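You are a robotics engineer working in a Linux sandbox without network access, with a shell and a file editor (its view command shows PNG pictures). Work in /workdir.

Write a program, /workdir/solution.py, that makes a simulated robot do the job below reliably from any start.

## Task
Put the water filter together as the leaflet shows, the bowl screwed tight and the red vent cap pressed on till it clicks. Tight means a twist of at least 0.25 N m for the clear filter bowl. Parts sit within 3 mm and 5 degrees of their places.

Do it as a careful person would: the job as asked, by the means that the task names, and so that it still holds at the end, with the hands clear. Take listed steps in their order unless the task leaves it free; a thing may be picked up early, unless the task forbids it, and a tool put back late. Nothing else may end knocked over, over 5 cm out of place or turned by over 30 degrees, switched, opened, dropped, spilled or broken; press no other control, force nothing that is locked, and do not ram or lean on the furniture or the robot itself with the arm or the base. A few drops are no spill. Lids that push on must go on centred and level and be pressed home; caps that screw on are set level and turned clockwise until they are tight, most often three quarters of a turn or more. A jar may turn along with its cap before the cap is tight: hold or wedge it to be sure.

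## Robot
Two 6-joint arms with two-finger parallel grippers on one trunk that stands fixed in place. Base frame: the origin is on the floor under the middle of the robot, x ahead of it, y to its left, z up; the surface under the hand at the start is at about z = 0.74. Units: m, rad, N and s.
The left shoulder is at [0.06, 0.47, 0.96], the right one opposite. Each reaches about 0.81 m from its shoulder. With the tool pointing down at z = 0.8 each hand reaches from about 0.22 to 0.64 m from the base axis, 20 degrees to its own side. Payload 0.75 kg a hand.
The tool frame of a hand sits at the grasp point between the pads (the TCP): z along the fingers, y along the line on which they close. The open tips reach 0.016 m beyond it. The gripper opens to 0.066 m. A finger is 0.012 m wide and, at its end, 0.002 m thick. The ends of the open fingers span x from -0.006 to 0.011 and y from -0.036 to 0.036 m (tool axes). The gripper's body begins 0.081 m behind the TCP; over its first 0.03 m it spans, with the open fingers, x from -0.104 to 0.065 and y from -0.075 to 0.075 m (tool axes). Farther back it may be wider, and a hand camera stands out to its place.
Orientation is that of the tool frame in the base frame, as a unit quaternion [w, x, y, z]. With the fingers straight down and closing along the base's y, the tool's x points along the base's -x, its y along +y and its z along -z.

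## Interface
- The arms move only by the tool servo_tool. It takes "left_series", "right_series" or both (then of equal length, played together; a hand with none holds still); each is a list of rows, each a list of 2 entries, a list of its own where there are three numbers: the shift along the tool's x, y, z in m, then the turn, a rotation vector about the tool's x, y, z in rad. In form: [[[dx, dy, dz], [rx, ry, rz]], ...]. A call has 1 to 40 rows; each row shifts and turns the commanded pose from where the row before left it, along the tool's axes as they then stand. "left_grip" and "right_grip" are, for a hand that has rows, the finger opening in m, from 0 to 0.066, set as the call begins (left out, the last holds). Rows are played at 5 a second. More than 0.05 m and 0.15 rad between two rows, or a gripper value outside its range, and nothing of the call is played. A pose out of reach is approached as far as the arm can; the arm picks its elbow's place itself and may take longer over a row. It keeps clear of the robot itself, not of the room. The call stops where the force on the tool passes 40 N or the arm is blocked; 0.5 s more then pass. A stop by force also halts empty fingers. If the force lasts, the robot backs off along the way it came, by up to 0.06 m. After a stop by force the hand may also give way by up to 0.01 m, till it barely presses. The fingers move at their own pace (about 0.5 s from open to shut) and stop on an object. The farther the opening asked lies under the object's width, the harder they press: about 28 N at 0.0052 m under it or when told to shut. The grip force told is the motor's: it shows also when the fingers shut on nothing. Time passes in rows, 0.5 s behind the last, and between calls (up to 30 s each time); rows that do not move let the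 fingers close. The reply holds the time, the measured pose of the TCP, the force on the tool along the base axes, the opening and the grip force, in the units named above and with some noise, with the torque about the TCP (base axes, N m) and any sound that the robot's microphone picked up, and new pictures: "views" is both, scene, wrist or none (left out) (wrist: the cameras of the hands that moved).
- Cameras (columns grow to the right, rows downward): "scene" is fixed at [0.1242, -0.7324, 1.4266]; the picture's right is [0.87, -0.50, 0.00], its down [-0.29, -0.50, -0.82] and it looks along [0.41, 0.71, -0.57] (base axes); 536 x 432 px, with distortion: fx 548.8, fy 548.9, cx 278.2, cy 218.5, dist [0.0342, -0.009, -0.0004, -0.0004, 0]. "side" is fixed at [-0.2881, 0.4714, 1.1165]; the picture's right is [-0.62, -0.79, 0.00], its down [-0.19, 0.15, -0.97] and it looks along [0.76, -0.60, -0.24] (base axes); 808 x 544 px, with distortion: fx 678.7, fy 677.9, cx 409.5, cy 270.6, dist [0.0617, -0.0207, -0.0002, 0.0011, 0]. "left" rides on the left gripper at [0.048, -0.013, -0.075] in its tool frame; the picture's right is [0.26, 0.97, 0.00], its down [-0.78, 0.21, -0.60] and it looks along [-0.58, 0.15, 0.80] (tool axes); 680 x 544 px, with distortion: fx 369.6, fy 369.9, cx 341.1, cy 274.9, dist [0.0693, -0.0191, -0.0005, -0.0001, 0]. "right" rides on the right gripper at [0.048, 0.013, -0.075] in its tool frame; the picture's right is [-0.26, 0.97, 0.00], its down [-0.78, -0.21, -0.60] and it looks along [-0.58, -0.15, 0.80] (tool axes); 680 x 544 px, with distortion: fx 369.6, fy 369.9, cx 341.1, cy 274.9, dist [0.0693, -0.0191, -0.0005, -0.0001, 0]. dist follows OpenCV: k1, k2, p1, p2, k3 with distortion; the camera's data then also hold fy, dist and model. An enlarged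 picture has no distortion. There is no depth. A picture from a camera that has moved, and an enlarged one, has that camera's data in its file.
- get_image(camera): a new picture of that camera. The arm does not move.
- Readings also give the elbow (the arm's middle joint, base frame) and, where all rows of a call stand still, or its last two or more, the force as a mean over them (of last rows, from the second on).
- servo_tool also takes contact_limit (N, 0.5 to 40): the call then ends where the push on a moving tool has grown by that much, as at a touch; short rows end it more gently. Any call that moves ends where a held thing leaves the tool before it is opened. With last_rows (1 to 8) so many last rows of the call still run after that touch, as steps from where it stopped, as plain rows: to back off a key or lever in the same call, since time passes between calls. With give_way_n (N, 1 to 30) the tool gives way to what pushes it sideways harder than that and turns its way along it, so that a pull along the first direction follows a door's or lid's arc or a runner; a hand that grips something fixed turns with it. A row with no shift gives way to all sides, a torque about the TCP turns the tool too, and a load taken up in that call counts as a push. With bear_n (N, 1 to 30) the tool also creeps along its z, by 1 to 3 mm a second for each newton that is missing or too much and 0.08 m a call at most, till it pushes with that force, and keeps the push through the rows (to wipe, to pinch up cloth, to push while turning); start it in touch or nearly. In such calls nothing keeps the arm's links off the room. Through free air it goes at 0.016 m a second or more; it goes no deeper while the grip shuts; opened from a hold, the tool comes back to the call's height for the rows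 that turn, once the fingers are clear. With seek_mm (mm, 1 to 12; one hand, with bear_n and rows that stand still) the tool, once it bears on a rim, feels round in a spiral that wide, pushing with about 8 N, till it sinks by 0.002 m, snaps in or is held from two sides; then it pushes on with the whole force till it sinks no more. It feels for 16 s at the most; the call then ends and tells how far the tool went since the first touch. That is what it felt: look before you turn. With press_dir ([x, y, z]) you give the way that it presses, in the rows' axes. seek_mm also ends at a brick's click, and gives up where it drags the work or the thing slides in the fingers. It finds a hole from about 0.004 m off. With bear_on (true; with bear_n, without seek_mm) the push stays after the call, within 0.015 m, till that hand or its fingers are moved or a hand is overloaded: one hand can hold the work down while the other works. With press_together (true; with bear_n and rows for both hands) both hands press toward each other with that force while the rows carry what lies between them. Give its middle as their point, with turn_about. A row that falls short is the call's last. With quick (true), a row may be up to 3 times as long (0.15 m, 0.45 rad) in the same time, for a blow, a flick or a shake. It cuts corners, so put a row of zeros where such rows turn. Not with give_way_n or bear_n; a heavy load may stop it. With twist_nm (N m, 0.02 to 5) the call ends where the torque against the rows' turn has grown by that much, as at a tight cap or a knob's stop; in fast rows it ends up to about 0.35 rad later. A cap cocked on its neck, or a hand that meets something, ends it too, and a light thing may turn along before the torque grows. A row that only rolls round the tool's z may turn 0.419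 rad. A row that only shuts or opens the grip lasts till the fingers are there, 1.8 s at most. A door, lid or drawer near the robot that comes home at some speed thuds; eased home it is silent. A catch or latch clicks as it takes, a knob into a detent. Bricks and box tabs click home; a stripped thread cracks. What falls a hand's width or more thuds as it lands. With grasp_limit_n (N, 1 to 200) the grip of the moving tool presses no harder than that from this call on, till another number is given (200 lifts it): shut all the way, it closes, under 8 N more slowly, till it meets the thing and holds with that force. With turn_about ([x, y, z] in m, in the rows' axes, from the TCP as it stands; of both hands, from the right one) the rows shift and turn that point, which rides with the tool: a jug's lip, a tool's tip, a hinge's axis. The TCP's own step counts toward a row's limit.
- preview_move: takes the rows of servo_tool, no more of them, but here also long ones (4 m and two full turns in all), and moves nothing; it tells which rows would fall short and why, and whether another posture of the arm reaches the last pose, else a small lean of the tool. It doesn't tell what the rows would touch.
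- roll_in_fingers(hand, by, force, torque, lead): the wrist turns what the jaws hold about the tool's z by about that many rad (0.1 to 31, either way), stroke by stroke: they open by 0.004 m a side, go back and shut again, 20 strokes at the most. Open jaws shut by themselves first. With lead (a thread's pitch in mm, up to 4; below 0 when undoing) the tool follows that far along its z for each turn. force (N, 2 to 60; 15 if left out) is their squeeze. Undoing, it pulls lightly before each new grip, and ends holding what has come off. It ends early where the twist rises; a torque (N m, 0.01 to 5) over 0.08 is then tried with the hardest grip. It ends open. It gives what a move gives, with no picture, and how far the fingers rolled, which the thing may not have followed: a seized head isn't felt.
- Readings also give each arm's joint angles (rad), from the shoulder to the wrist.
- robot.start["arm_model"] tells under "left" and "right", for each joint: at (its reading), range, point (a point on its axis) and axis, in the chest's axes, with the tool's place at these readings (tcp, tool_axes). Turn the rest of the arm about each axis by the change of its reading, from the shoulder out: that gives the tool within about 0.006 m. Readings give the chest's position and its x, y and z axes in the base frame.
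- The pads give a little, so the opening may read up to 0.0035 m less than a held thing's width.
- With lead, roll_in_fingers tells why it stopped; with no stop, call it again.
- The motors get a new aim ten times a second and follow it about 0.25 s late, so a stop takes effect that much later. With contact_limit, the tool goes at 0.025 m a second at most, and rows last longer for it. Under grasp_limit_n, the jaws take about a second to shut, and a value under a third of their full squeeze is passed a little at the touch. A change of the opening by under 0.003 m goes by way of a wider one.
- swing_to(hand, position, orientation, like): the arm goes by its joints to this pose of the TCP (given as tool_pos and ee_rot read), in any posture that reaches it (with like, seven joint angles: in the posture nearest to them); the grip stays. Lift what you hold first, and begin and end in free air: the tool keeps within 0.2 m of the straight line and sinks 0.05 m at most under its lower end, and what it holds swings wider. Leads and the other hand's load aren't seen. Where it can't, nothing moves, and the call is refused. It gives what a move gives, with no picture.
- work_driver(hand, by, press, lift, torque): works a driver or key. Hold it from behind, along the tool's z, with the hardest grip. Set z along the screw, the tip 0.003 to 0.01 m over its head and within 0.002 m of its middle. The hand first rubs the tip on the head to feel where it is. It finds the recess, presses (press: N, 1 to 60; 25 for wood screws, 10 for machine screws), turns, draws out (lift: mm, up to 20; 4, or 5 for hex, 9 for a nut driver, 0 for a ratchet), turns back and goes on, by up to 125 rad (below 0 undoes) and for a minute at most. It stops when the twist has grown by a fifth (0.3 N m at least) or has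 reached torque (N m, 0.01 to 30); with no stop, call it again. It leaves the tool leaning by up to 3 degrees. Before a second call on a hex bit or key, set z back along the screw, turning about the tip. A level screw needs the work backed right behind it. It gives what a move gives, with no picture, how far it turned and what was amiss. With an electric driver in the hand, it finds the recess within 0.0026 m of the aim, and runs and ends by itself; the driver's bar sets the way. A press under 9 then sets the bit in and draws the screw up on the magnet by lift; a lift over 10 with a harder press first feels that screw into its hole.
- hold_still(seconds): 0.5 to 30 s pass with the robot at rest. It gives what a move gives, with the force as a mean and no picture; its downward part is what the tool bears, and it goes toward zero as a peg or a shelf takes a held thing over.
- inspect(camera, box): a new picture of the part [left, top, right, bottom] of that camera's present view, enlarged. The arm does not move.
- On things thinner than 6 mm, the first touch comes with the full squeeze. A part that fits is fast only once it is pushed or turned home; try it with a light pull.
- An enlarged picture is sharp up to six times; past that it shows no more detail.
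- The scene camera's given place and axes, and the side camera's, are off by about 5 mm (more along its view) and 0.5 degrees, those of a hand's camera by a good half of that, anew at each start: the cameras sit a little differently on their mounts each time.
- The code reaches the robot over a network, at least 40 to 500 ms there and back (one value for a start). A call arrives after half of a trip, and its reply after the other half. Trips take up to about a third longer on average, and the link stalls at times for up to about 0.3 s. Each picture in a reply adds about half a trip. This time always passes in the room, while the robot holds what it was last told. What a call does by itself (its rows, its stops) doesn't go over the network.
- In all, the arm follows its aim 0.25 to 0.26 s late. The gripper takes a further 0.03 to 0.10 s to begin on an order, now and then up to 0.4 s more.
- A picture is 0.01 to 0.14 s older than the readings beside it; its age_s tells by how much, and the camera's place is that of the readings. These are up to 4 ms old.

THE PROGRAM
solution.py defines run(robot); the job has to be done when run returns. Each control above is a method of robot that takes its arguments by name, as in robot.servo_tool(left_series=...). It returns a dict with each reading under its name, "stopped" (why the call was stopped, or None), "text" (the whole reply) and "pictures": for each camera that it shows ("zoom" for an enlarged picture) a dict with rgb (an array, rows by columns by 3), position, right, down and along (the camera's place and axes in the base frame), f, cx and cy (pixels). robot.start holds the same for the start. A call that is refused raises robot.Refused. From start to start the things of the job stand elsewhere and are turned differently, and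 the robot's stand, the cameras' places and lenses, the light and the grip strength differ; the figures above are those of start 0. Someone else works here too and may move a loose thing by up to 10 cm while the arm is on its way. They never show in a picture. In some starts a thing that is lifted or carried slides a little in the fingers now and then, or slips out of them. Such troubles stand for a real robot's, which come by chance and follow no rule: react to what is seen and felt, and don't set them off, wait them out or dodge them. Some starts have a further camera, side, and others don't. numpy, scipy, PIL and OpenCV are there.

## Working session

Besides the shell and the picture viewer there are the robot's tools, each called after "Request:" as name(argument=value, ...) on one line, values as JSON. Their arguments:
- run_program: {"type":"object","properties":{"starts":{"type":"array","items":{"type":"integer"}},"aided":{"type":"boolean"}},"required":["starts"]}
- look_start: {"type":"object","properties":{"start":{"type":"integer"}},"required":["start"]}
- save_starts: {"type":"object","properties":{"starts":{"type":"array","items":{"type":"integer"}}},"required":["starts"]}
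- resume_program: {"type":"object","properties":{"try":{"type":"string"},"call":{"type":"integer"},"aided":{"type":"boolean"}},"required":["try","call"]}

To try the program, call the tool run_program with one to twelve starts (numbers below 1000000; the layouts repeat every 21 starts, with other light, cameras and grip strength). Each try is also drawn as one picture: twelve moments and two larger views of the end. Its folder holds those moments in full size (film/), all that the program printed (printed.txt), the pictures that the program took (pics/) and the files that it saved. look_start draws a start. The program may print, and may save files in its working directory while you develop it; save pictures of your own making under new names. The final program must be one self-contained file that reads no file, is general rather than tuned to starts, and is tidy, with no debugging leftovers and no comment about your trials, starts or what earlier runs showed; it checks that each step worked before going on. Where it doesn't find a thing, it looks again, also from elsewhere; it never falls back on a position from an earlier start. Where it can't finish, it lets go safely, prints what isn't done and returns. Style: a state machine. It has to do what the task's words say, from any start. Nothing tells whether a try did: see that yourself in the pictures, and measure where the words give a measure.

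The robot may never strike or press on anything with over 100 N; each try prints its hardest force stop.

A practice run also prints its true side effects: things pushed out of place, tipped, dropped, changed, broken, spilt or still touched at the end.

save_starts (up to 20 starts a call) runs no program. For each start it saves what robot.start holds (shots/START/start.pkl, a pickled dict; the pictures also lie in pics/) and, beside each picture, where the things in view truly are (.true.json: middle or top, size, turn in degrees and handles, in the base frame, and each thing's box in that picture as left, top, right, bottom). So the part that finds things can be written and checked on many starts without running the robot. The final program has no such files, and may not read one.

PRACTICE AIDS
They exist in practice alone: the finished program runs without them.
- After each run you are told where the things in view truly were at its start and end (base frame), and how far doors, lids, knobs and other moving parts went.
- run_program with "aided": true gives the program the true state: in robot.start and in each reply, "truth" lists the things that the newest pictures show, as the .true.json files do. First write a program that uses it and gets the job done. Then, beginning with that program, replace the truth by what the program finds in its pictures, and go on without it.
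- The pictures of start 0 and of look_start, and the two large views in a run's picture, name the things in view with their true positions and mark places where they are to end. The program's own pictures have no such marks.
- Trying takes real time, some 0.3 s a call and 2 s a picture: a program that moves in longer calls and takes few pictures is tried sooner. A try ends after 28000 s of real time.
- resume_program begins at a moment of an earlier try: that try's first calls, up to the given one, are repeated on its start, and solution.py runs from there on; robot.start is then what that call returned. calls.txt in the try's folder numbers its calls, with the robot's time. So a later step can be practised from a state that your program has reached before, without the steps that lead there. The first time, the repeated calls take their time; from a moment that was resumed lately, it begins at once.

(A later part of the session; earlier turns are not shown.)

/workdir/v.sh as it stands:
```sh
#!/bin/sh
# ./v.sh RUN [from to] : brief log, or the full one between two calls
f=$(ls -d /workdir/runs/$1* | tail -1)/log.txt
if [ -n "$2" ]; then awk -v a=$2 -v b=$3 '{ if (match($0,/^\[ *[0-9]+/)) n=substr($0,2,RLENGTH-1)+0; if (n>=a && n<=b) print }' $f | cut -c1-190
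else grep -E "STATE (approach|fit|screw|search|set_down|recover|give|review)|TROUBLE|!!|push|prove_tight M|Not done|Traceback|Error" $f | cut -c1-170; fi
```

```bash
cd /workdir && ./v.sh 051_start3005 0 34 | head -120; grep -n "def round_a_pipe" -A16 src/*.py
```

```text
[  0   0.0]      obs right right ok sup 0.63 n 119 sur 1.6 d(mm) [-1.8 -1.8  1.3] rot 0.2
[  0   0.0]      obs left left ok sup 0.61 n 118 sur 2.2 d(mm) [-3.7  1.6 -1.1] rot 0.2
[  0   0.0] STATE begin None None 
[  2   4.0]    mv left to [ 330.  330. 1000.] err [ 0.4 -0.1  1.1] deg [-0.1 -0.2 -0.1] b [0. 0. 0.] F [1 0 0] M [0.09 0.02 0.04] op 66.1/0
[  2   4.0]    travel left q [-0.46 -0.28  2.08 -0.03  1.16  0.16] op 66.1 cpu 0.0
[  4   8.0]    mv right to [ 330. -330. 1000.] err [ 0.3 -0.2  0.9] deg [-0.1  0.1 -0.2] b [0. 0. 0.] F [4 2 1] M [-0.26  0.22  0.03] op 66.1/0
[  4   8.0]    travel right q [ 0.47 -0.27  2.07  0.02  1.18 -0.15] op 66.1 cpu 0.0
[  6   9.8]      obs head scene ok sup 0.82 n 18 sur 0.4 d(mm) [-0.8 -2.8 -1.6] rot 0.1
[  6   9.8]      obs head scene ok sup 0.79 n 19 sur 0.3 d(mm) [ 0.   0.3 -0.5] rot 0.1
[  6   9.8]      obs head right NO sup 0.49 n 34 sur 0.7 d(mm) [-5.8  2.   3.5] rot 0.9
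[  6   9.8]      obs head side NO sup 0.48 n 20 sur 0.9 d(mm) [ 4.2 -7.7  4.1] rot 0.2
[  6   9.8]      obs head right NO sup 0.50 n 8 sur 0.4 d(mm) [0.8 8.1 5.7] rot 0.7
[  6   9.8]      obs ring side ok sup 0.86 n 42 sur 0.1 d(mm) [ 0.4 -0.8 -0.1] rot 0.0
[  6   9.8]      obs ring scene ok sup 0.60 n 29 sur 1.1 d(mm) [-6.4 10.6 -0.3] rot 0.2
[  6   9.8]      obs ring left ok sup 1.00 n 36 sur 0.8 d(mm) [ -4.3   9.7 -10.8] rot 1.2
[  6   9.8]      obs ring side ok sup 0.86 n 48 sur 0.3 d(mm) [ 0.5 -0.9 -0.6] rot 0.0
[  6   9.8]      obs ring left ok sup 1.00 n 34 sur 1.7 d(mm) [ 7.9 -6.7 12.3] rot 1.8
[  6   9.8]      obs yellow right ok sup 1.00 n 33 sur 0.8 d(mm) [ 0.9 -0.6 -8.9] rot 0.4
[  6   9.8]      obs yellow right ok sup 1.00 n 33 sur 0.3 d(mm) [ 0.6 -0.3 -1.1] rot 0.1
[  6   9.8]      obs yellow side NO sup 0.39 n 7 sur 0.5 d(mm) [ 5.1 -3.3  0.5] rot 0.0
[  6   9.8]      obs yellow right ok sup 1.00 n 44 sur 0.9 d(mm) [-0.4  3.4  3.6] rot 0.8
[  6   9.8]      obs green scene ok sup 1.00 n 30 sur 0.2 d(mm) [ 0.5  0.9 -1.2] rot 0.0
[  6   9.8]      obs green scene ok sup 1.00 n 30 sur 0.2 d(mm) [ 0.3  0.6 -0.8] rot 0.0
[  6   9.8]      obs green right ok sup 1.00 n 21 sur 0.8 d(mm) [-10.7   2.1   0.2] rot 0.4
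[  6   9.8]      obs green left ok sup 0.97 n 33 sur 0.5 d(mm) [ 0.3 -0.3  0.7] rot 0.1
[  6   9.8]      obs green side ok sup 1.00 n 37 sur 0.4 d(mm) [-0.7  0.6  0.7] rot 0.0
[  6   9.8]      obs bowl side ok sup 0.94 n 97 sur 0.5 d(mm) [-0.1  0.3  1.1] rot 0.1
[  6   9.8]      obs bowl scene ok sup 0.85 n 58 sur 0.4 d(mm) [-0.5  0.2  0.2] rot 0.1
[  6   9.8]      obs bowl right ok sup 0.70 n 52 sur 1.9 d(mm) [-1.1 -2.3  3. ] rot 1.0
[  6   9.8]      obs bowl left ok sup 0.78 n 65 sur 0.8 d(mm) [0.4 0.5 0.7] rot 0.4
[  6   9.8]      obs bowl side ok sup 0.94 n 96 sur 0.3 d(mm) [-0.1  0.2  0.3] rot 0.0
[  6   9.8]      obs cap right ok sup 1.00 n 30 sur 0.2 d(mm) [-0.  -0.   0.3] rot 0.0
[  6   9.8]      obs cap scene ok sup 1.00 n 30 sur 0.3 d(mm) [ 0.6  0.5 -0.3] rot 0.0
[  6   9.8]      obs cap right ok sup 1.00 n 30 sur 0.2 d(mm) [-0.1 -0.1  0.2] rot 0.0
[  6   9.8]      obs cap left ok sup 1.00 n 30 sur 0.3 d(mm) [0.1 0.  0.3] rot 0.1
[  6   9.8]      obs cap side ok sup 1.00 n 30 sur 0.4 d(mm) [ 0.4  0.1 -0. ] rot 0.0
[  6   9.8]      obs cap left ok sup 1.00 n 17 sur 0.8 d(mm) [-0.1 -0.6  0.7] rot 0.2
[  6   9.8]   >> ring est [530.6  57.  744. ] tilt 0.0 foot-head [  6.7 104.3  -0. ] | true(6) [526.  53. 744.] tilt 0 yaw 8.0
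[  6   9.8]   >> yellow est [ 469.5 -239.3  764. ] tilt 0.0 foot-head [ -54.4 -192.    -0. ] | true(6) [ 463. -242.  764.] tilt 0 yaw -161.0
[  6   9.8]   >> green est [440.5  87.9 756. ] tilt 0.0 foot-head [-83.4 135.2   0. ] | true(6) [436.  84. 756.] tilt 0 yaw 95.0
[  6   9.8]   >> bowl est [435.2 -35.2 799.3] tilt 0.0 foot-head [-88.7  12.1   0. ] | true(6) [430. -38. 799.] tilt 0 yaw -157.0
[  6   9.8]   >> cap est [378.6  87.  748.5] tilt 0.0 foot-head [-145.3  134.4    0. ] | true(6) [375.  84. 748.] tilt 0 yaw -101.0
[  6   9.8] missing [] cpu 15.0
[  6   9.8] STATE choose None None 
[  6   9.8] cpu 4.2
[  6   9.8] STATE approach ring left cost 1.6 lean 45 side 1 az -93 -78 spot False
[  7  36.3]    mv right to [ 330. -330. 1000.] err [ 0.6 -0.1  0.7] deg [-0.1 -0.3 -0.1] b [0. 0. 0.] F [3 3 0] M [-0.09 -0.2  -0.04] op 66.1/0
[  7  36.3]    travel right q [ 0.33 -0.35  2.17  0.27  1.05 -0.76] op 66.1 cpu 0.0
[  8  40.0]    mv left to [506. 107. 803.] err [ 0.5 -0.5  0.2] deg [ 0.2 -0.3  0.1] b [0. 0. 0.] F [-4  2 -1] M [-0.04 -0.19  0.3 ] op 18.6/0
[  8  40.0]    travel left q [-0.45  0.84  1.35 -1.03  0.91  1.78] op 18.6 cpu 0.1
[  9  41.0]      obs head left ok sup 0.78 n 87 sur 1.3 d(mm) [ 1.9 -3.   3.2] rot 0.3
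[  9  41.0]      obs ring left ok sup 0.81 n 124 sur 1.2 d(mm) [-0.9  2.  -0.2] rot 0.2
[ 10  43.9]    mv left to [505.  87. 782.] err [0.8 0.1 0.2] deg [ 0.2 -0.2 -0. ] b [0. 0. 0.] F [ 1 -1 -1] M [-0.13  0.18 -0.15] op 18.6/0
[ 11  44.8]      obs head left ok sup 0.84 n 98 sur 1.0 d(mm) [0.3 0.2 0.2] rot 0.1
[ 11  44.8]      obs ring left ok sup 0.87 n 149 sur 1.1 d(mm) [ 0.1  0.4 -0.1] rot 0.0
[ 12  47.8]    mv left to [503.  66. 760.] err [-0.5  0.4 -0.5] deg [ 0.5 -0.2 -0.1] b [-0.4 -0.1 -0.1] F [-6  3 -1] M [-0.01 -0.18  0.29] op 18.6/0
[ 12  47.8]   >> ring est [530.5  58.  744. ] tilt 0.0 foot-head [  5.8 106.2  -0. ] | true(12) [526.  53. 744.] tilt 0 yaw 8.0
[ 12  47.8] STATE lift ring left 
[ 14  50.6]    !! servo_tool ['stopped in row 5 (left hand): the force on the tool passed its limit at 40 N (the readings are from after the ']
[ 14  50.6]    mv left to [502.  66. 791.] err [ -1.6  -1.2 -18.4] deg [0.6 0.3 0.2] b [ 0.  -0.2  0.2] F [-1 -1 -3] M [-0.1   0.34 -0.17] op 3.0/26
[ 14  50.6] TROUBLE in lift the left hand is held back
[ 14  50.6] PRINT Setback: the left hand is held back.
[ 14  50.6] STATE recover ring left 
[ 14  50.6] STATE put_back ring left 
[ 14  50.6] STATE set_down ring left 
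[ 16  53.8]    mv left to [501.  65. 759.] err [ 2.9 -0.6  3. ] deg [ 0.1 -0.6 -0.3] b [ 0.  -0.2  0.2] F [ 7 -3 -2] M [-0.02  0.1  -0.17] op 2.7/26
[ 19  58.7]    mv left to [506. 107. 804.] err [1.2 0.5 0.3] deg [ 0.2 -0.5 -0.3] b [ 0.  -0.2  0.2] F [ 4 -1 -1] M [ 0.03  0.13 -0.22] op 17.9/0
[ 20  59.5]      obs ring left ok sup 0.80 n 126 sur 0.6 d(mm) [ 0.5 -1.9  0. ] rot 0.1
[ 20  59.5] STATE survey ring left 
[ 24  61.9]      obs head scene ok sup 0.71 n 29 sur 0.7 d(mm) [-0.5  0.8 -0.2] rot 0.0
[ 24  61.9]      obs head right NO sup 0.55 n 41 sur 0.9 d(mm) [-1.1  0.7  0.9] rot 0.2
[ 24  61.9]      obs head left ok sup 0.76 n 84 sur 0.3 d(mm) [ 0.1 -0.   0.1] rot 0.0
[ 24  61.9]      obs head side ok sup 0.59 n 39 sur 1.0 d(mm) [ 0.8  1.  -0.4] rot 0.0
[ 24  61.9]      obs ring scene ok sup 0.67 n 33 sur 0.7 d(mm) [-0.6  0.6 -0.6] rot 0.1
[ 24  61.9]      obs ring right NO sup 0.37 n 15 sur 0.8 d(mm) [-1.1 -0.7  3. ] rot 0.4
[ 24  61.9]      obs ring left ok sup 0.80 n 126 sur 0.3 d(mm) [ 0. -0. -0.] rot 0.0
[ 24  61.9]      obs ring side ok sup 0.84 n 31 sur 0.6 d(mm) [0.3 0.5 0.1] rot 0.0
[ 24  61.9]      obs yellow right ok sup 1.00 n 47 sur 0.9 d(mm) [1.2 0.9 0.5] rot 0.4
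[ 24  61.9]      obs yellow side ok sup 0.63 n 19 sur 0.3 d(mm) [-0.1  0.2 -0.4] rot 0.0
[ 24  61.9]      obs green scene ok sup 1.00 n 30 sur 0.0 d(mm) [ 0.1  0.1 -0.1] rot 0.0
[ 24  61.9]      obs green left ok sup 0.84 n 90 sur 1.1 d(mm) [0.1 1.  0. ] rot 0.1
[ 24  61.9]      obs green side ok sup 1.00 n 37 sur 0.3 d(mm) [-0.2 -0.1  0.1] rot 0.0
[ 24  61.9]      obs bowl scene ok sup 0.82 n 70 sur 0.5 d(mm) [-0.3 -0.8  0.5] rot 0.0
[ 24  61.9]      obs bowl right ok sup 0.93 n 69 sur 1.7 d(mm) [-1.3 -0.1  2.9] rot 0.4
[ 24  61.9]      obs bowl left ok sup 0.88 n 65 sur 0.8 d(mm) [-0.3  0.   0.3] rot 0.0
[ 24  61.9]      obs bowl side ok sup 0.93 n 95 sur 0.4 d(mm) [ 0.1 -0.   0.3] rot 0.0
[ 24  61.9]      obs cap scene ok sup 1.00 n 30 sur 0.1 d(mm) [ 0.1  0.2 -0. ] rot 0.0
[ 24  61.9]      obs cap side ok sup 1.00 n 30 sur 0.2 d(mm) [0.1 0.1 0. ] rot 0.0
[ 24  61.9]   >> ring est [531.4  56.4 744. ] tilt 0.0 foot-head [  6.4 105.5  -0. ] | true(24) [527.  54. 744.] tilt 0 yaw 12.0
[ 24  61.9]   >> yellow est [ 468.7 -240.7  764. ] tilt 0.0 foot-head [ -56.4 -191.6   -0. ] | true(24) [ 463. -242.  764.] tilt 0 yaw -161.0
[ 24  61.9]   >> green est [440.7  87.2 756. ] tilt 0.0 foot-head [-84.4 136.3  -0. ] | true(24) [436.  84. 756.] tilt 0 yaw 95.0
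[ 24  61.9]   >> bowl est [435.  -35.9 799.3] tilt 0.0 foot-head [-90.   13.2   0. ] | true(24) [430. -38. 799.] tilt 0 yaw -157.0
[ 24  61.9]   >> cap est [378.8  86.5 748.5] tilt 0.0 foot-head [-146.2  135.6   -0. ] | true(24) [375.  84. 748.] tilt 0 yaw -101.0
[ 24  61.9] missing [] cpu 1.3
[ 24  61.9] STATE choose None None 
[ 24  61.9] cpu 3.8
[ 24  61.9] STATE approach ring left cost 2.1 lean 45 side 1 az -108 -78 spot False
[ 25  69.2]    mv left to [521. 111. 803.] err [ 1.4  0.9 -0.2] deg [ 0.2 -0.3 -0.1] b [0. 0. 0.] F [ 7 -3 -2] M [ 0.06  0.12 -0.19] op 17.9/0
[ 25  69.2]    travel left q [-0.41  1.    1.   -0.88  1.24  1.8 ] op 17.9 cpu 0.0
[ 26  70.1]      obs head left NO sup 0.43 n 37 sur 0.8 d(mm) [-0.4  0.2  0.1] rot 0.1
[ 26  70.1]      obs ring left ok sup 0.79 n 120 sur 0.6 d(mm) [0.4 0.6 0.1] rot 0.0
[ 27  73.0]    mv left to [514.  91. 782.] err [-0.3  0.2  1.4] deg [ 0.4 -0.2 -0.3] b [0. 0. 0.] F [-10   4   1] M [ 0.14 -0.25  0.15] op 17.9/0
[ 28  73.9]      obs head left NO sup 0.32 n 21 sur 0.6 d(mm) [-0.2 -0.  -0.1] rot 0.1
[ 28  73.9]      obs ring left ok sup 0.81 n 141 sur 0.6 d(mm) [-0.1 -0.2 -0. ] rot 0.0
[ 29  76.9]    mv left to [507.  71. 760.] err [ 0.9  0.5 -1.6] deg [ 0.3 -0.3  0.1] b [ 0.2 -0.1 -0.7] F [12 -6 -4] M [ 0.09  0.06 -0.2 ] op 17.9/0
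[ 30  79.8]    mv left to [507.  71. 761.] err [0.3 0.1 0.3] deg [ 0.2 -0.1 -0.2] b [-0.3 -0.3  0.4] F [-8  5  0] M [-0.08 -0.19  0.27] op 17.9/0
[ 30  79.8]   >> ring est [531.1  56.  744. ] tilt 0.0 foot-head [  6.1 105.1  -0. ] | true(30) [527.  54. 744.] tilt 0 yaw 12.0
[ 30  79.8] STATE lift ring left 
[ 32  82.6]    !! servo_tool ['stopped in row 5 (left hand): the force on the tool passed its limit at 40 N (the readings are from after the ']
[ 32  82.6]    mv left to [507.  70. 792.] err [ -2.3  -1.4 -17.8] deg [0.8 0.4 0.5] b [-0.3 -0.2  0.1] F [ 6 -4 -3] M [-0.07  0.32 -0.16] op 2.3/26
[ 32  82.6] TROUBLE in lift the left hand is held back
[ 32  82.6] PRINT Setback: the left hand is held back.
[ 32  82.6] STATE recover ring left 
[ 32  82.6] STATE put_back ring left 
[ 32  82.6] STATE set_down ring left 
[ 34  85.8]    mv left to [504.  69. 760.] err [1.8 0.4 3.7] deg [ 0.  -0.6  0. ] b [-0.3 -0.2  0.1] F [-11   6   2] M [-0.1  -0.21  0.24] op 1.9/26
src/5_room.py:23:def round_a_pipe(scene):
src/5_room.py-24-    """Whether the ring lies round one of the pipes that run from the head down into the table."""
src/5_room.py-25-    x, y, _ = apply(inverse(scene.pose_of("head")), scene.pose_of("ring")[:3, 3])
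src/5_room.py-26-    return np.hypot(x, abs(y) - PIPE_FOOT) < 25 * MM
src/5_room.py-27-
src/5_room.py-28-
src/5_room.py-29-def gap_to(pieces, frame, points):
src/5_room.py-30-    """A lower bound on the distance from convex pieces at a pose to a set of points."""
src/5_room.py-31-    local = apply(inverse(frame), points[np.linalg.norm(points - frame[:3, 3], axis=1) < 0.28])
src/5_room.py-32-    if not len(local):
src/5_room.py-33-        return 0.05
src/5_room.py-34-    return min(float((local @ piece.planes[:, :3].T + piece.planes[:, 3]).max(1).min()) for piece in pieces)
src/5_room.py-35-
src/5_room.py-36-
src/5_room.py-37-def lowest(pieces, frame):
src/5_room.py-38-    return min(float(apply(frame, piece.points)[:, 2].min()) for piece in pieces)
src/5_room.py-39-
```

View /workdir/runs/051_start3005/film.png

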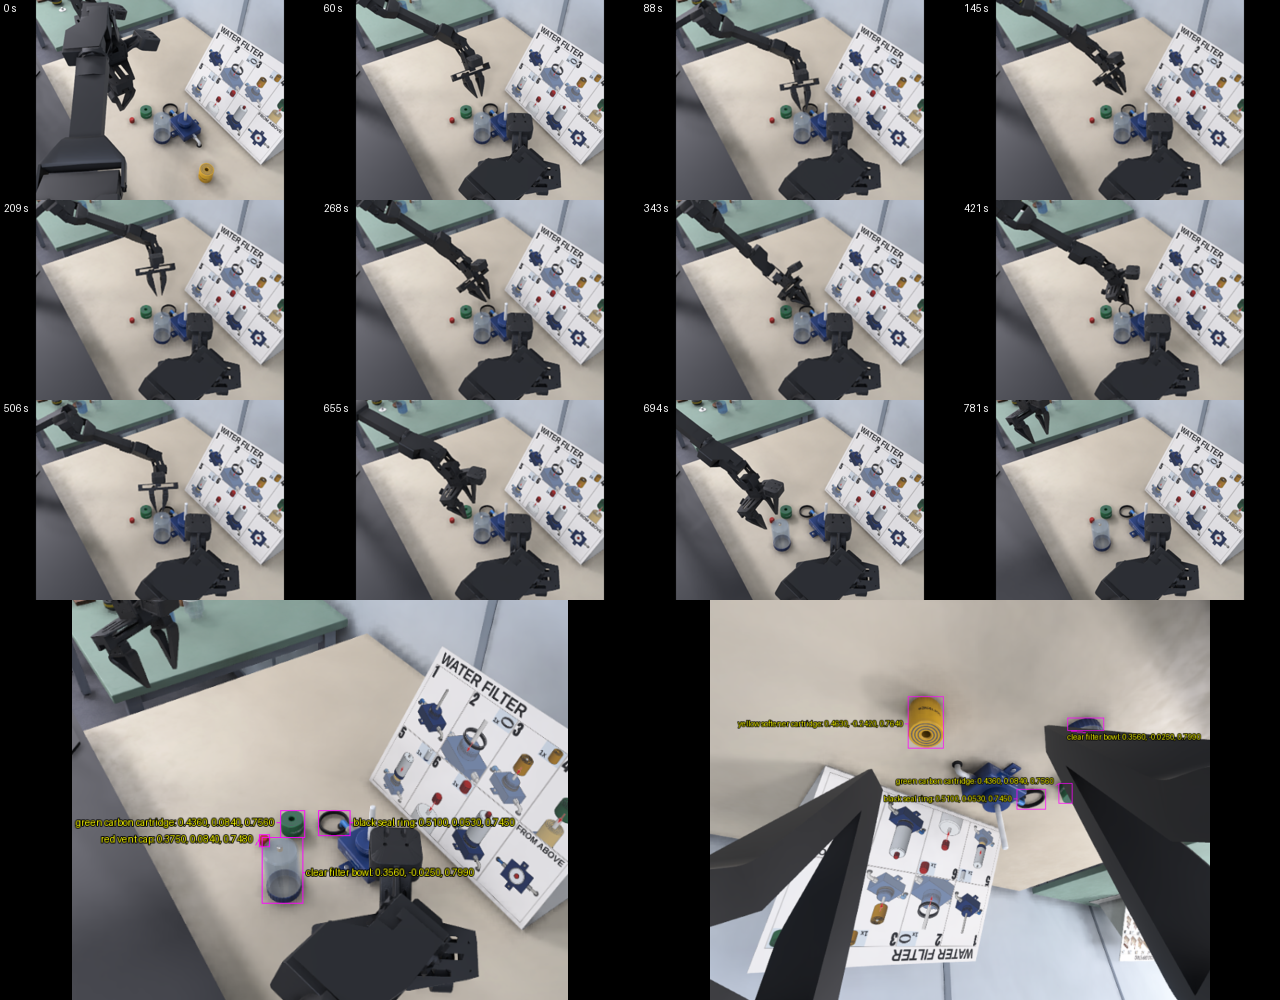

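```bash
cd /workdir && grep -n "PIPE_FOOT" src/*.py bak/046/*.py; cat src/1_base.py
```

```text
src/1_base.py:180:PIPE_FOOT = 86 * MM
src/5_room.py:26:    return np.hypot(x, abs(y) - PIPE_FOOT) < 25 * MM
bak/046/1_base.py:165:PIPE_FOOT = 86 * MM
bak/046/5_room.py:48:    return np.hypot(x, abs(y) - PIPE_FOOT) < 25 * MM
"""Assemble the water filter: seal ring, yellow and green cartridge, bowl, vent cap.

Outlines of the parts are fitted to the pictures. Every fit refines one joint estimate of where
the parts are and of how far the arms and cameras lie from their readings. A state machine picks
each part with a leaning hand, aligns it over the filter head, fits it and checks the result.
"""
import copy
from contextlib import suppress
from dataclasses import dataclass, replace
from functools import lru_cache
from itertools import combinations, product

import cv2
import numpy as np
from scipy.ndimage import maximum_filter1d
from scipy.spatial import ConvexHull
from scipy.spatial.transform import Rotation

MM = 0.001
DEG = np.pi / 180
UP = np.array([0.0, 0.0, 1.0])
TABLE_Z = 0.74
WIDE_OPEN = 0.066
HANDS = ("left", "right")


def other_hand(hand):
    return "right" if hand == "left" else "left"


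# ---------------------------------------------------------------- geometry

def norm(vector):
    return float(np.linalg.norm(vector))


def unit(vector):
    return np.asarray(vector, float) / max(norm(vector), 1e-12)


def wrap(angle):
    return (angle + np.pi) % (2 * np.pi) - np.pi


def ramp(value, low, high):
    return np.clip((value - low) / (high - low), 0.0, 1.0)


def heading(azimuth):
    return np.array([np.cos(azimuth), np.sin(azimuth), 0.0])


def azimuth_of(vector):
    return np.arctan2(vector[1], vector[0])


def about_y(angle):
    c, s = np.cos(angle), np.sin(angle)
    return np.array([[c, 0, s], [0, 1, 0], [-s, 0, c]])


def about_z(angle):
    c, s = np.cos(angle), np.sin(angle)
    return np.array([[c, -s, 0], [s, c, 0], [0, 0, 1]])


def turn(vector):
    return cv2.Rodrigues(np.asarray(vector, float))[0]


def turn_vector(matrix):
    return Rotation.from_matrix(matrix).as_rotvec()


def turn_between(first, second):
    """The shortest rotation that takes one unit vector to another."""
    axis = np.cross(first, second)
    return turn(unit(axis) * np.arctan2(norm(axis), first @ second))


def pose(rotation=None, position=(0.0, 0.0, 0.0)):
    result = np.eye(4)
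    if rotation is not None:
        result[:3, :3] = rotation
    result[:3, 3] = position
    return result


def nudge(vector):
    """The pose given by a rotation vector followed by a shift."""
    return pose(turn(vector[:3]), vector[3:6])


def about(point, rotation):
    return pose(rotation, point - rotation @ point)


def shifted(frame, shift):
    return pose(frame[:3, :3], frame[:3, 3] + shift)


def inverse(frame):
    return pose(frame[:3, :3].T, -frame[:3, :3].T @ frame[:3, 3])


def apply(frame, points):
    return points @ frame[:3, :3].T + frame[:3, 3]


def tilt_of(frame):
    return float(np.arccos(np.clip(frame[2, 2], -1.0, 1.0)))


def lathe(profile, count=60):
    """Points of a round body, from (radius, height) pairs in mm."""
    angle = np.linspace(0, 2 * np.pi, count, endpoint=False)
    return MM * np.concatenate([np.column_stack([r * np.cos(angle), r * np.sin(angle), np.full(count, z)])
                                for r, z in profile])


def block(size, middle, radius=0.0):
    """Points of a box with rounded edges, from sizes in mm."""
    ball = np.zeros((1, 3))
    if radius:
        ball = radius * lathe([(np.cos(e), np.sin(e)) for e in np.linspace(-1.5, 1.5, 7)], 12)
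    signs = np.array([[x, y, z] for x in (-1, 1) for y in (-1, 1) for z in (-1, 1)])
    corners = MM * (signs * (np.array(size) / 2 - radius) + middle)
    return (corners[:, None] + ball).reshape(-1, 3)


# ---------------------------------------------------------------- shapes

class Piece:
    """A convex piece of a thing. Its colour lies inside its outline, or outside if it is a hole."""

    def __init__(self, points, colour=None, hole=False, solid=True):
        self.points, self.colour, self.hole = points, colour, hole
        self.planes = None
        if solid and not hole:
            self.planes = np.unique(ConvexHull(points).equations.round(7), axis=0)

    def hides(self, eye, points):
        """Whether the piece lies between the eye and each point, all in its own frame."""
        start = self.planes[:, :3] @ eye + self.planes[:, 3] + 0.4 * MM
        rate = (points - eye) @ self.planes[:, :3].T
        crossing = -start / np.where(np.abs(rate) < 1e-12, 1e-12, rate)
        enters = np.where(rate < 0, crossing, 0.0).max(1)
        leaves = np.where(rate >= 0, crossing, 1.0).min(1)
        return enters < np.minimum(leaves, 1.0)


@dataclass
class Shape:
    """A thing that stands on its origin, with z up its axis."""
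    title: str
    colour: str
    radius: float
    height: float
    pieces: list


def cartridge(title, colour, height):
    profile = [(20.75, 0), (22, 1.25), (22, height - 1.25), (20.75, height)]
    return Shape(title, colour, 22 * MM, height * MM, [Piece(lathe(profile), colour)])


def finger(side, opening, whole):
    """The tip of a finger in the tool frame, or all of it."""
    sections = [(16.5, -1.6, 8.4, 0.0, 1.7), (-12.0, -11.3, 14.8, 2.5, 11.8)]
    if whole:
        sections += [(-47.0, -26.0, 26.0, 2.5, 27.0), (-70.0, -24.0, 24.0, 2.5, 29.0)]
    return MM * np.array([[x, side * (opening / MM / 2 + y), z] for z, x0, x1, y0, y1 in sections
                          for x in (x0, x1) for y in (y0, y1)])


BLOCK_TOP = 29.4 * MM
NECK_TOP = 52.6 * MM
TUBE_TOP = 136.7 * MM
BOWL_TOP = 146.9 * MM
PIPE_FOOT = 86 * MM
LEAFLET_WIDTH, LEAFLET_LEAN = 0.42, 0.152

SHAPES = {
    "head": Shape("filter head", "blue", 62 * MM, TUBE_TOP, [
        Piece(block((74.4, 99.3, 29.4), (0, 0, 14.7), 3.6), "blue"),
        Piece(lathe([(24.8, 29.4), (25.25, 40), (25.25, 50.4), (23.5, 52.6)]), "blue"),
        Piece(lathe([(5.03, 52.6), (5.03, 135.1), (3.4, 136.7)], 36), "white"),
        Piece(block((122, 24, 4), (0, 0, 2))),
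        Piece(block((14, 186, 16), (0, 0, 13)))]),
    "ring": Shape("black seal ring", "black", 29.5 * MM, 8 * MM, [
        Piece(lathe([(29.2, 0), (29.46, 0.3), (29.46, 7.6), (29.2, 7.9)]), "black", solid=False),
        Piece(lathe([(25.76, 0.4)]), "black", hole=True),
        Piece(lathe([(25.76, 7.5)]), "black", hole=True)]),
    "yellow": cartridge("yellow softener cartridge", "yellow", 48),
    "green": cartridge("green carbon cartridge", "green", 32),
    "bowl": Shape("clear filter bowl", "blue", 29.3 * MM, 118.5 * MM, [
        Piece(lathe([(29.7, 0), (30.05, 1), (30.05, 14), (29.7, 15.1)]), "blue"),
        Piece(lathe([(29.2, 15.1)]), "blue", hole=True),
        Piece(lathe([(29.2, 15.1), (29.2, 105.8), (26.6, 108.4)]), "glass"),
        Piece(lathe([(4.2, 108.4), (4.2, 117.8), (3.5, 118.5)], 36), "steel")]),
    "cap": Shape("red vent cap", "red", 9.2 * MM, 17 * MM, [
        Piece(lathe([(8.7, 0), (9.2, 2.5), (9.2, 12.5), (8.7, 14.5), (7.4, 16.9)], 48), "red")]),
    "leaflet": Shape("leaflet", "white", 0.21, 0.265, [
        Piece(MM * np.array([[x, y, z] for y in (-210, 210) for x, z in ((0, 0), (4, 0), (152, 265), (156, 265))]))]),
}
PARTS = ("ring", "yellow", "green", "bowl", "cap")

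# On the head, the bowl's blue collar cannot be told from the blue neck: only glass and stud count there.
BOWL_ON_HEAD = [Piece(lathe([(30, 0), (30, 25)]))] + SHAPES["bowl"].pieces[2:]


@lru_cache(maxsize=None)
def skin(name):
    """Points all over the surface of a thing."""
    def wall(radius, low, high):
        return lathe([(radius, z) for z in np.linspace(low, high, 2 + int((high - low) / 9))], 8 + int(radius / 1.6))

    def grid(x, y, z):
        return MM * np.stack(np.meshgrid(x, y, z), -1).reshape(-1, 3)

    shape = SHAPES[name]
    if name == "leaflet":
        points = grid([0], np.linspace(-210, 210, 22), np.linspace(0, 265, 14))
        return points + points[:, 2:] * [LEAFLET_LEAN / shape.height, 0, 0]
    if name == "head":
        return np.vstack([grid(np.linspace(-37, 37, 13), np.linspace(-50, 50, 17), [14, 29]), wall(25, 38, 53),
                          wall(16, 53, 53), wall(5, 53, 137), grid([-60, -50, 50, 60], [-11, 0, 11], [5]),
                          grid([-6, 0, 6], [-91, -82, -73, -64, -55, 55, 64, 73, 82, 91], [12, 23])])
    if name == "bowl":
        return np.vstack([wall(29.6, 0, 108), wall(16, 108, 108), wall(4, 112, 118)])
    return wall(shape.radius / MM, 0, shape.height / MM)


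def middle_of(name, frame):
    return apply(frame, SHAPES[name].height / 2 * UP)


def resting(name, place, azimuth=0.0, tip=0.0):
    """The pose of a part that rests on a level with its middle over a place, tipped toward an azimuth."""
    shape = SHAPES[name]
    rotation = about_z(azimuth) @ about_y(tip)
    rise = shape.radius * abs(np.sin(tip)) + shape.height / 2 * abs(np.cos(tip))
    return pose(rotation, place + rise * UP - shape.height / 2 * rotation[:, 2])


def let_down(name, frame):
    """The pose in which a part would rest on the table below a pose: on its foot, its side or its top."""
    x, y, _ = middle_of(name, frame)
    return resting(name, [x, y, TABLE_Z], azimuth_of(frame[:3, 2]), round(tilt_of(frame) / (90 * DEG)) * 90 * DEG)
```

```bash
cd /workdir && cat src/5_room.py
```

```text
# ---------------------------------------------------------------- room to move

def span(x, y, z):
    """The corners of a box, from its ranges in mm."""
    return MM * np.array([[a, b, c] for a in x for b in y for c in z], float)


@lru_cache(maxsize=None)
def hand_pieces(hand, opening_mm):
    """The hand in its tool frame: two fingers, then rails, camera, bracket and body."""
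    camera = -13 if hand == "left" else 13
    boxes = [((-26, 26), (-75, 75), (-104, -77)), ((36, 66), (camera - 16, camera + 16), (-100, -72)),
             ((-106, -58), (-24, 24), (-150, -96)), ((-58, -30), (-14, 14), (-145, -112)),
             ((-34, 34), (-34, 34), (-228, -80))]
    return [Piece(finger(side, opening_mm * MM, True), "black") for side in (-1, 1)] + [Piece(span(*box)) for box in boxes]


PLATFORM_EDGE = np.array([[x, y, 0.83] for x in (0.14, 0.19) for y in np.arange(-0.34, 0.35, 0.03)])


def round_a_pipe(scene):
    """Whether the ring lies round one of the pipes that run from the head down into the table."""
    x, y, _ = apply(inverse(scene.pose_of("head")), scene.pose_of("ring")[:3, 3])
    return np.hypot(x, abs(y) - PIPE_FOOT) < 25 * MM


def gap_to(pieces, frame, points):
    """A lower bound on the distance from convex pieces at a pose to a set of points."""
    local = apply(inverse(frame), points[np.linalg.norm(points - frame[:3, 3], axis=1) < 0.28])
    if not len(local):
        return 0.05
    return min(float((local @ piece.planes[:, :3].T + piece.planes[:, 3]).max(1).min()) for piece in pieces)


def lowest(pieces, frame):
    return min(float(apply(frame, piece.points)[:, 2].min()) for piece in pieces)


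def gap_to_line(first, last, points):
    share = np.clip((points - first) @ (last - first) / norm(last - first) ** 2, 0, 1)
    return float(np.linalg.norm(points - first - share[:, None] * (last - first), axis=1).min())


class Room:
    """What one hand has to keep clear of, with what it may be carrying."""

    def __init__(self, scene, hand, opening, ignore=(), other_arm=True, floor=0.0):
        self.arm = scene.arms[hand]
        self.mishaps = [mishap[1:] for mishap in scene.mishaps if mishap[0] == hand]
        self.pieces = list(hand_pieces(hand, round(opening / MM)))
        clouds = [PLATFORM_EDGE]
        for name in set(scene.anchors) - set(ignore):
            if scene.parent(name) == hand:
                self.pieces.append(Piece(apply(scene.local(name), skin(name))))
            else:
                clouds.append(apply(scene.pose_of(name), skin(name)))
        self.points = np.vstack(clouds)
        self.above_floor = self.points[self.points[:, 2] > floor]
        self.other = next(arm for arm in scene.arms.values() if arm is not self.arm) if other_arm else None

    def clearance(self, tool):
        """How far the hand and forearm stay from things. Fingers and load may pass those below the floor."""
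        joints = self.arm.chain(self.arm.solve(tool))[1]
        body, ends = self.pieces[2:7], self.pieces[:2] + self.pieces[7:]
        gaps = [gap_to(ends, tool, self.above_floor), lowest(ends, tool) - TABLE_Z + 0.013,
                gap_to(body, tool, self.points), lowest(body, tool) - TABLE_Z,
                gap_to_line(joints[2], joints[3], self.points) - 0.04]
        if self.other:
            other_tool, other_joints, _ = self.other.chain(self.other.joints)
            line = np.vstack([np.linspace(other_joints[2], other_joints[3], 8), np.linspace(other_joints[3], other_tool[:3, 3], 6)])
            gaps += [gap_to_line(joints[2], joints[3], line) - 0.11, gap_to_line(joints[3], tool[:3, 3], line) - 0.15]
        return min(gaps)


# ---------------------------------------------------------------- choosing a hold

@dataclass
class Hold:
    """How a part is taken: the point of the jaws that lies on its axis and how high up that is (mm),
    the leans to choose from (degrees), and the opening before and during the hold."""
    pad: tuple
    height: float
    leans: tuple
    opening: float
    width: float


ANY_LEAN = (30, 35, 25, 40, 45, 50, 20, 15)
HOLDS = {
    "ring": Hold((6.5, 27.6, 15.5), 5, (45, 50, 40), 0.018, 0.003),
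    "yellow": Hold((3.0, 0, 4.0), 28, ANY_LEAN, WIDE_OPEN, 0.042),
    "green": Hold((3.0, 0, 4.0), 19, ANY_LEAN, WIDE_OPEN, 0.042),
    "bowl": Hold((3.0, 0, 4.0), 48, (35, 40, 45, 30, 50, 25), WIDE_OPEN, 0.0575),
    "cap": Hold((4.0, 0, 11.0), 11, ANY_LEAN, 0.04, 0.017),
}

# Heights of a part's foot over the head's base: at home, and where it passes the top of the assembly.
SEATS = {"ring": BLOCK_TOP, "yellow": NECK_TOP, "green": NECK_TOP + 48 * MM, "bowl": 38.5 * MM, "cap": BOWL_TOP}
ENTRIES = {"ring": TUBE_TOP, "yellow": TUBE_TOP, "green": TUBE_TOP, "bowl": TUBE_TOP, "cap": 157 * MM}
THREAD_START, THREAD_PITCH = 47.5 * MM, 3 * MM
THREAD_LENGTH = 2 * np.pi * (THREAD_START - SEATS["bowl"]) / THREAD_PITCH
TIP_CLEARANCE = 3.0 * MM
FINGERTIP = MM * np.array([8.0, 0.0, 16.5])
PRESS_OPENINGS = {"ring": 0.053, "yellow": 0.028, "green": 0.028, "cap": 0.005}


def holding(name, frame, azimuth, lean, side):
    """The tool's pose when it holds a part that rests at a pose. The fingertips keep above what it rests on."""
    x, y, z = MM * np.array(HOLDS[name].pad)
    rotation = leaning(azimuth, lean)
    point = apply(frame, HOLDS[name].height * MM * UP) - side * y * unit(np.cross(frame[:3, 2], heading(azimuth)))
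    tool = pose(rotation, point - rotation @ [x, 0, z])
    tips = apply(tool, finger(1, 0, False))[:, 2].min()
    return shifted(tool, max(lowest(SHAPES[name].pieces[:1], frame) + TIP_CLEARANCE - tips, 0.0) * UP)


def bringing(local, frame, azimuth):
    """The tool's pose, turned to an azimuth, that brings a part to a pose. Local is how the part sits in the hand."""
    x, _, z = about_z(-azimuth) @ frame[:3, 2]
    rotation = about_z(azimuth) @ about_y(np.arctan2(x, z) - np.arctan2(local[0, 2], local[2, 2]))
    rotation = turn_between(rotation @ local[:3, 2], frame[:3, 2]) @ rotation
    return pose(rotation, frame[:3, 3] - rotation @ local[:3, 3])


def pressing(name, foot, azimuth, lean):
    """The tool's pose with the fingertips on top of a part, on either side of its axis."""
    rotation = leaning(azimuth, lean)
    return pose(rotation, foot + SHAPES[name].height * UP - rotation @ FINGERTIP)


def turning(foot, azimuth, lean):
    """The tool's pose with the bowl deep between the fingers, for turning it."""
    rotation = leaning(azimuth, lean)
    return pose(rotation, foot + 64 * MM * UP - rotation @ (MM * np.array([3.0, 0.0, -4.0])))


def sides_of(name):
    """The ring is taken by its wall, so that it stays round, and may then lie to either side."""
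    return (1, -1) if HOLDS[name].pad[1] else (1,)


def backed(tool, distance, steep=False):
    """The tool drawn back along its fingers or, if steep, straight up."""
    return shifted(tool, distance * (UP if steep else -tool[:3, 2]))


def standing_off(name, tool, steep):
    """The pose from which a hand looks at a part before it comes down on it."""
    rise = TABLE_Z + SHAPES[name].height + 0.03 - tool[2, 3]
    return backed(tool, max(rise, 0.045) if steep else max(rise / -tool[2, 2], 0.06), steep)


def strain(arm, tool):
    """How awkward a pose is for an arm; infinite if it is out of reach."""
    joints = arm.solve(tool)
    stretch = arm.stretch(tool)
    if stretch > 0.985 or arm.margin(joints) < 0.08:
        return np.inf
    return 4 * ramp(stretch, 0.93, 0.985) ** 2 + 3 * ramp(-abs(joints[4]), -0.3, -0.1) + 0.2 * abs(joints[3])


def crowding(clearance):
    return np.inf if clearance < 0.5 * MM else 6 * ramp(-clearance, -0.016, -0.0005) ** 2


def best_azimuth(room, poses_at, name, frame, shunned=np.zeros(3)):
    """The cost and azimuth of the easiest way to go through some poses at a part. The jaws go across one that lies.

    Ways that have failed before cost more, and so do those along a shunned direction.
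    """
    place = frame[:3, 3]
    ahead = azimuth_of(place - room.arm.shoulder)
    if name != "ring" and abs(frame[2, 2]) < 0.95:
        offsets = wrap(azimuth_of(frame[:3, 2]) + np.array([0.0, np.pi]) - ahead)
    else:
        offsets = np.arange(-105, 106, 7.5) * DEG
        ahead += np.pi * (poses_at(ahead)[0][:3, 2] @ heading(ahead) < 0)
    best = np.inf, None
    for offset in sorted(offsets, key=abs):
        azimuth = ahead + offset
        poses = poses_at(azimuth)
        cost = 0.6 * abs(offset) + abs(heading(azimuth) @ shunned) + max(strain(room.arm, tool) for tool in poses)
        cost += sum(0.3 + (abs(wrap(way - azimuth)) < 12 * DEG) for where, way in room.mishaps if norm(where - place) < 0.02)
        if cost < best[0]:
            cost += crowding(min(room.clearance(tool) for tool in poses))
            best = min(best, (cost, azimuth), key=lambda option: option[0])
    return best


@dataclass
class Plan:
    """One carry of a part: to the head, or to a pose of rest on the table."""
    cost: float
    name: str
    hand: str
    lean: float
    side: int
    pick_azimuth: float
    steep: bool
    place_azimuth: float
    rest: np.ndarray = None


NO_PLAN = Plan(np.inf, None, None, 0.0, 0, 0.0, False, 0.0)


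def table_option(room, name, frame, lean, side):
    """The cost and azimuth of the easiest way to a part that rests at a pose, and whether that way is steep."""
    def option(steep):
        def poses_at(azimuth):
            tool = holding(name, frame, azimuth, lean, side)
            return [tool, backed(tool, 0.015, steep), backed(tool, 0.035, steep), standing_off(name, tool, steep), backed(tool, 0.03, True)]

        cost, azimuth = best_azimuth(room, poses_at, name, frame)
        return cost + steep, azimuth, steep

    along = option(False)
    return along if along[0] < 2.5 or abs(lean) > 41 * DEG else min(along, option(True), key=lambda way: way[0])


def head_option(room, name, head, lean, side):
    def poses_at(azimuth):
        seated = holding(name, shifted(head, max(SEATS[name], NECK_TOP * (name == "ring")) * UP), azimuth, lean, side)
        return [seated, backed(seated, 0.04), holding(name, shifted(head, (ENTRIES[name] + 0.012) * UP), azimuth, lean, side)]

    return best_azimuth(room, poses_at, name, head)


def plan_direct(scene, name, frame):
    """The easiest way for one hand to take a part that stands at a pose to the head."""
    plans = []
    head = scene.pose_of("head")
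    for hand in HANDS:
        room = Room(scene, hand, HOLDS[name].opening, [name], other_arm=False)
        floor = head[2, 3] + (TUBE_TOP if name == "ring" else max(SEATS[name], NECK_TOP)) + 3 * MM
        over_head = Room(scene, hand, HOLDS[name].opening, [name], other_arm=False, floor=floor)
        for (rank, lean), side in product(enumerate(np.array(HOLDS[name].leans) * DEG), sides_of(name)):
            place_cost, place_azimuth = head_option(over_head, name, head, lean, side)
            if place_cost < np.inf:
                pick_cost, *pick = table_option(room, name, frame, lean, side)
                plans.append(Plan(0.2 * rank + pick_cost + 1.5 * place_cost, name, hand, lean, side, *pick, place_azimuth))
    return min([NO_PLAN] + plans, key=lambda plan: plan.cost)


def free_spots(scene, name):
    """A few open places on the table that both hands reach, the most open first."""
    places = table_grid(0.02, (0.32, 0.47, -0.2, 0.21))
    others = np.vstack([apply(scene.pose_of(other), skin(other))[::3] for other in scene.anchors if other != name])
    openness = np.linalg.norm(places[:, None, :2] - others[:, :2], axis=2).min(1) - SHAPES[name].radius
    score = np.minimum(openness, 0.07) - 0.1 * np.linalg.norm(places[:, :2] - [0.39, 0.0], axis=1)
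    spots = []
    while len(spots) < 4 and openness[score.argmax()] > 0.025 and score.max() > -1:
        spots.append(places[score.argmax()])
        score[np.linalg.norm(places - spots[-1], axis=1) < 0.07] = -1
    return spots


def table_holds(scene, name, leans=None):
    """Every way to take a part from where it is, the easiest first: room, lean and side, with their table option."""
    holds = []
    leans = leans or range(65 if name == "bowl" else 50, 19, -5)
    for hand in HANDS:
        room = Room(scene, hand, HOLDS[name].opening, [name], other_arm=False)
        for lean, side in product(np.array(leans) * DEG, sides_of(name)):
            holds.append((room, lean, side, *table_option(room, name, scene.pose_of(name), lean, side)))
    return sorted(holds, key=lambda hold: hold[3])


def plan_relay(scene, name):
    """The easiest way to take a part to a free spot on the table, from which it can go on to the head."""
    best = NO_PLAN
    holds = table_holds(scene, name)
    for spot in free_spots(scene, name):
        rest = resting(name, spot)
        onward = plan_direct(scene, name, rest).cost
        for room, lean, side, pick_cost, *pick in holds:
            if onward + pick_cost < best.cost:
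                place_cost, place_azimuth, _ = table_option(room, name, rest, lean, side)
                plan = Plan(onward + pick_cost + place_cost, name, room.arm.hand, lean, side, *pick, place_azimuth, rest)
                best = min(best, plan, key=lambda option: option.cost)
    return best


def free_rests(scene, name):
    """Poses to put a part down in, each with a cost: upright, or else lying so that a hand can stand it up next."""
    rooms = [Room(scene, hand, HOLDS[name].opening, [name], other_arm=False) for hand in HANDS]
    rests = []
    for spot in free_spots(scene, name):
        rests.append((0.0, resting(name, spot)))
        for azimuth in np.arange(-120, 121, 30) * DEG if name != "ring" else []:
            rest = resting(name, spot, azimuth + np.pi, 90 * DEG)
            tool = holding(name, rest, azimuth, 50 * DEG, 1)
            rests.append((8 + min(strain(room.arm, tool) + crowding(room.clearance(tool)) for room in rooms), rest))
    return sorted(rests, key=lambda option: option[0])


def best_rest(room, name, local, rests):
    """The cost and azimuth of the easiest way to put down a held part, and the pose that it is left in."""
    best = np.inf, None, None
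    for rest_cost, rest in rests:
        def poses_at(azimuth):
            tool = bringing(local, rest, azimuth)
            return [tool, backed(tool, 0.03, steep=True), backed(tool, 0.06)]

        if rest_cost < best[0]:
            cost, azimuth = best_azimuth(room, poses_at, name, rest)
            best = min(best, (rest_cost + cost, azimuth, rest), key=lambda option: option[0])
    return best


def plan_righting(scene, name):
    """The easiest way to get a part that has fallen to stand on the table again, or one step nearer to that."""
    best = NO_PLAN
    frame, rests = scene.pose_of(name), free_rests(scene, name)
    for room, lean, side, pick_cost, pick_azimuth, steep in table_holds(scene, name, range(-60, 61, 10)):
        if pick_cost < best.cost:
            local = inverse(holding(name, frame, pick_azimuth, lean, side)) @ frame
            place_cost, *place = best_rest(room, name, local, rests)
            plan = Plan(pick_cost + place_cost, name, room.arm.hand, lean, side, pick_azimuth, steep, *place)
            best = min(best, plan, key=lambda option: option.cost)
    return best


def plan_carry(scene, name):
    """Plan to take a part to the head or, where that is awkward, first to a better spot."""
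    direct = plan_direct(scene, name, scene.pose_of(name))
    relay = plan_relay(scene, name) if direct.cost > 5 else NO_PLAN
    return relay if relay.cost + 3 < direct.cost else direct


def neighbours(scene, first, second):
    return norm((scene.pose_of(first) - scene.pose_of(second))[:2, 3]) < 0.18


def plan_with_room(planner, scene, name, others):
    """A planner's plan for a part or, if another part makes that awkward, a plan to move the other one."""
    plan = planner(scene, name)
    for other in others:
        if plan.cost > 7 and (neighbours(scene, other, name) or neighbours(scene, other, "head")):
            without = scene.copy()
            without.forget(other)
            if planner(without, name).cost < plan.cost - 3:
                relay = plan_relay(scene, other)
                if relay.cost < plan.cost + 2:
                    return relay
    return plan


def plan_next(scene, name, later):
    """Plan the next part's carry. First move a later part that it would shut in, or that is in its way."""
    afterward = scene.copy()
    afterward.put(name, pose(None, SEATS[name] * UP), ON_HEAD, "head")
    for other in later:
        if neighbours(scene, other, "head") and table_holds(afterward, other)[0][3] > table_holds(scene, other)[0][3] + 2.5:
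            relay = plan_relay(scene, other)
            if relay.cost < np.inf:
                return relay
    return plan_with_room(plan_carry, scene, name, later)


def plan_press(scene, name):
    """The easiest way to press down a part that is on the head, with a finger on its high side if it is askew."""
    head, frame = scene.pose_of("head"), scene.pose_of(name)
    floor = head[2, 3] + max(SEATS[name] + SHAPES[name].height, NECK_TOP) + 3 * MM
    feet = apply(head, SEATS[name] * UP), frame[:3, 3] + 0.02 * UP
    plans = []
    for hand in HANDS:
        room = Room(scene, hand, PRESS_OPENINGS[name], [name], other_arm=False, floor=floor)
        for rank, lean in enumerate(np.array(ANY_LEAN) * DEG):
            cost, azimuth = best_azimuth(room, lambda azimuth: [pressing(name, foot, azimuth, lean) for foot in feet],
                                         name, head, shunned=25 * frame[:3, 2])
            plans.append(Plan(cost + 0.2 * rank, name, hand, lean, 1, azimuth, True, azimuth))
    return min([NO_PLAN] + plans, key=lambda plan: plan.cost)


def plan_strokes(scene, lean_cost, longest):
    """The easiest long stroke round the bowl on its neck. The more upright the hand, the more twist its grip passes on."""
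    foot = scene.pose_of("bowl")[:3, 3]
    best = NO_PLAN
    for hand in HANDS:
        room = Room(scene, hand, WIDE_OPEN, PARTS[:4], other_arm=False)
        azimuths = azimuth_of(foot - room.arm.shoulder) + np.arange(40, -41, -5) * DEG
        for lean in np.arange(15, 56, 2.5) * DEG:
            tools = [turning(foot, azimuth, lean) for azimuth in azimuths]
            costs = np.array([strain(room.arm, tool) + crowding(room.clearance(tool)) for tool in tools])
            for first, last in combinations(range(len(tools)), 2):
                angle = azimuths[first] - azimuths[last]
                cost = (1 + 0.6 * costs[first:last + 1].max() + lean_cost * lean) / min(angle, longest)
                plan = Plan(cost, "bowl", hand, lean, 1, azimuths[first], False, azimuths[last])
                best = min(best, plan, key=lambda option: option.cost)
    return best
```

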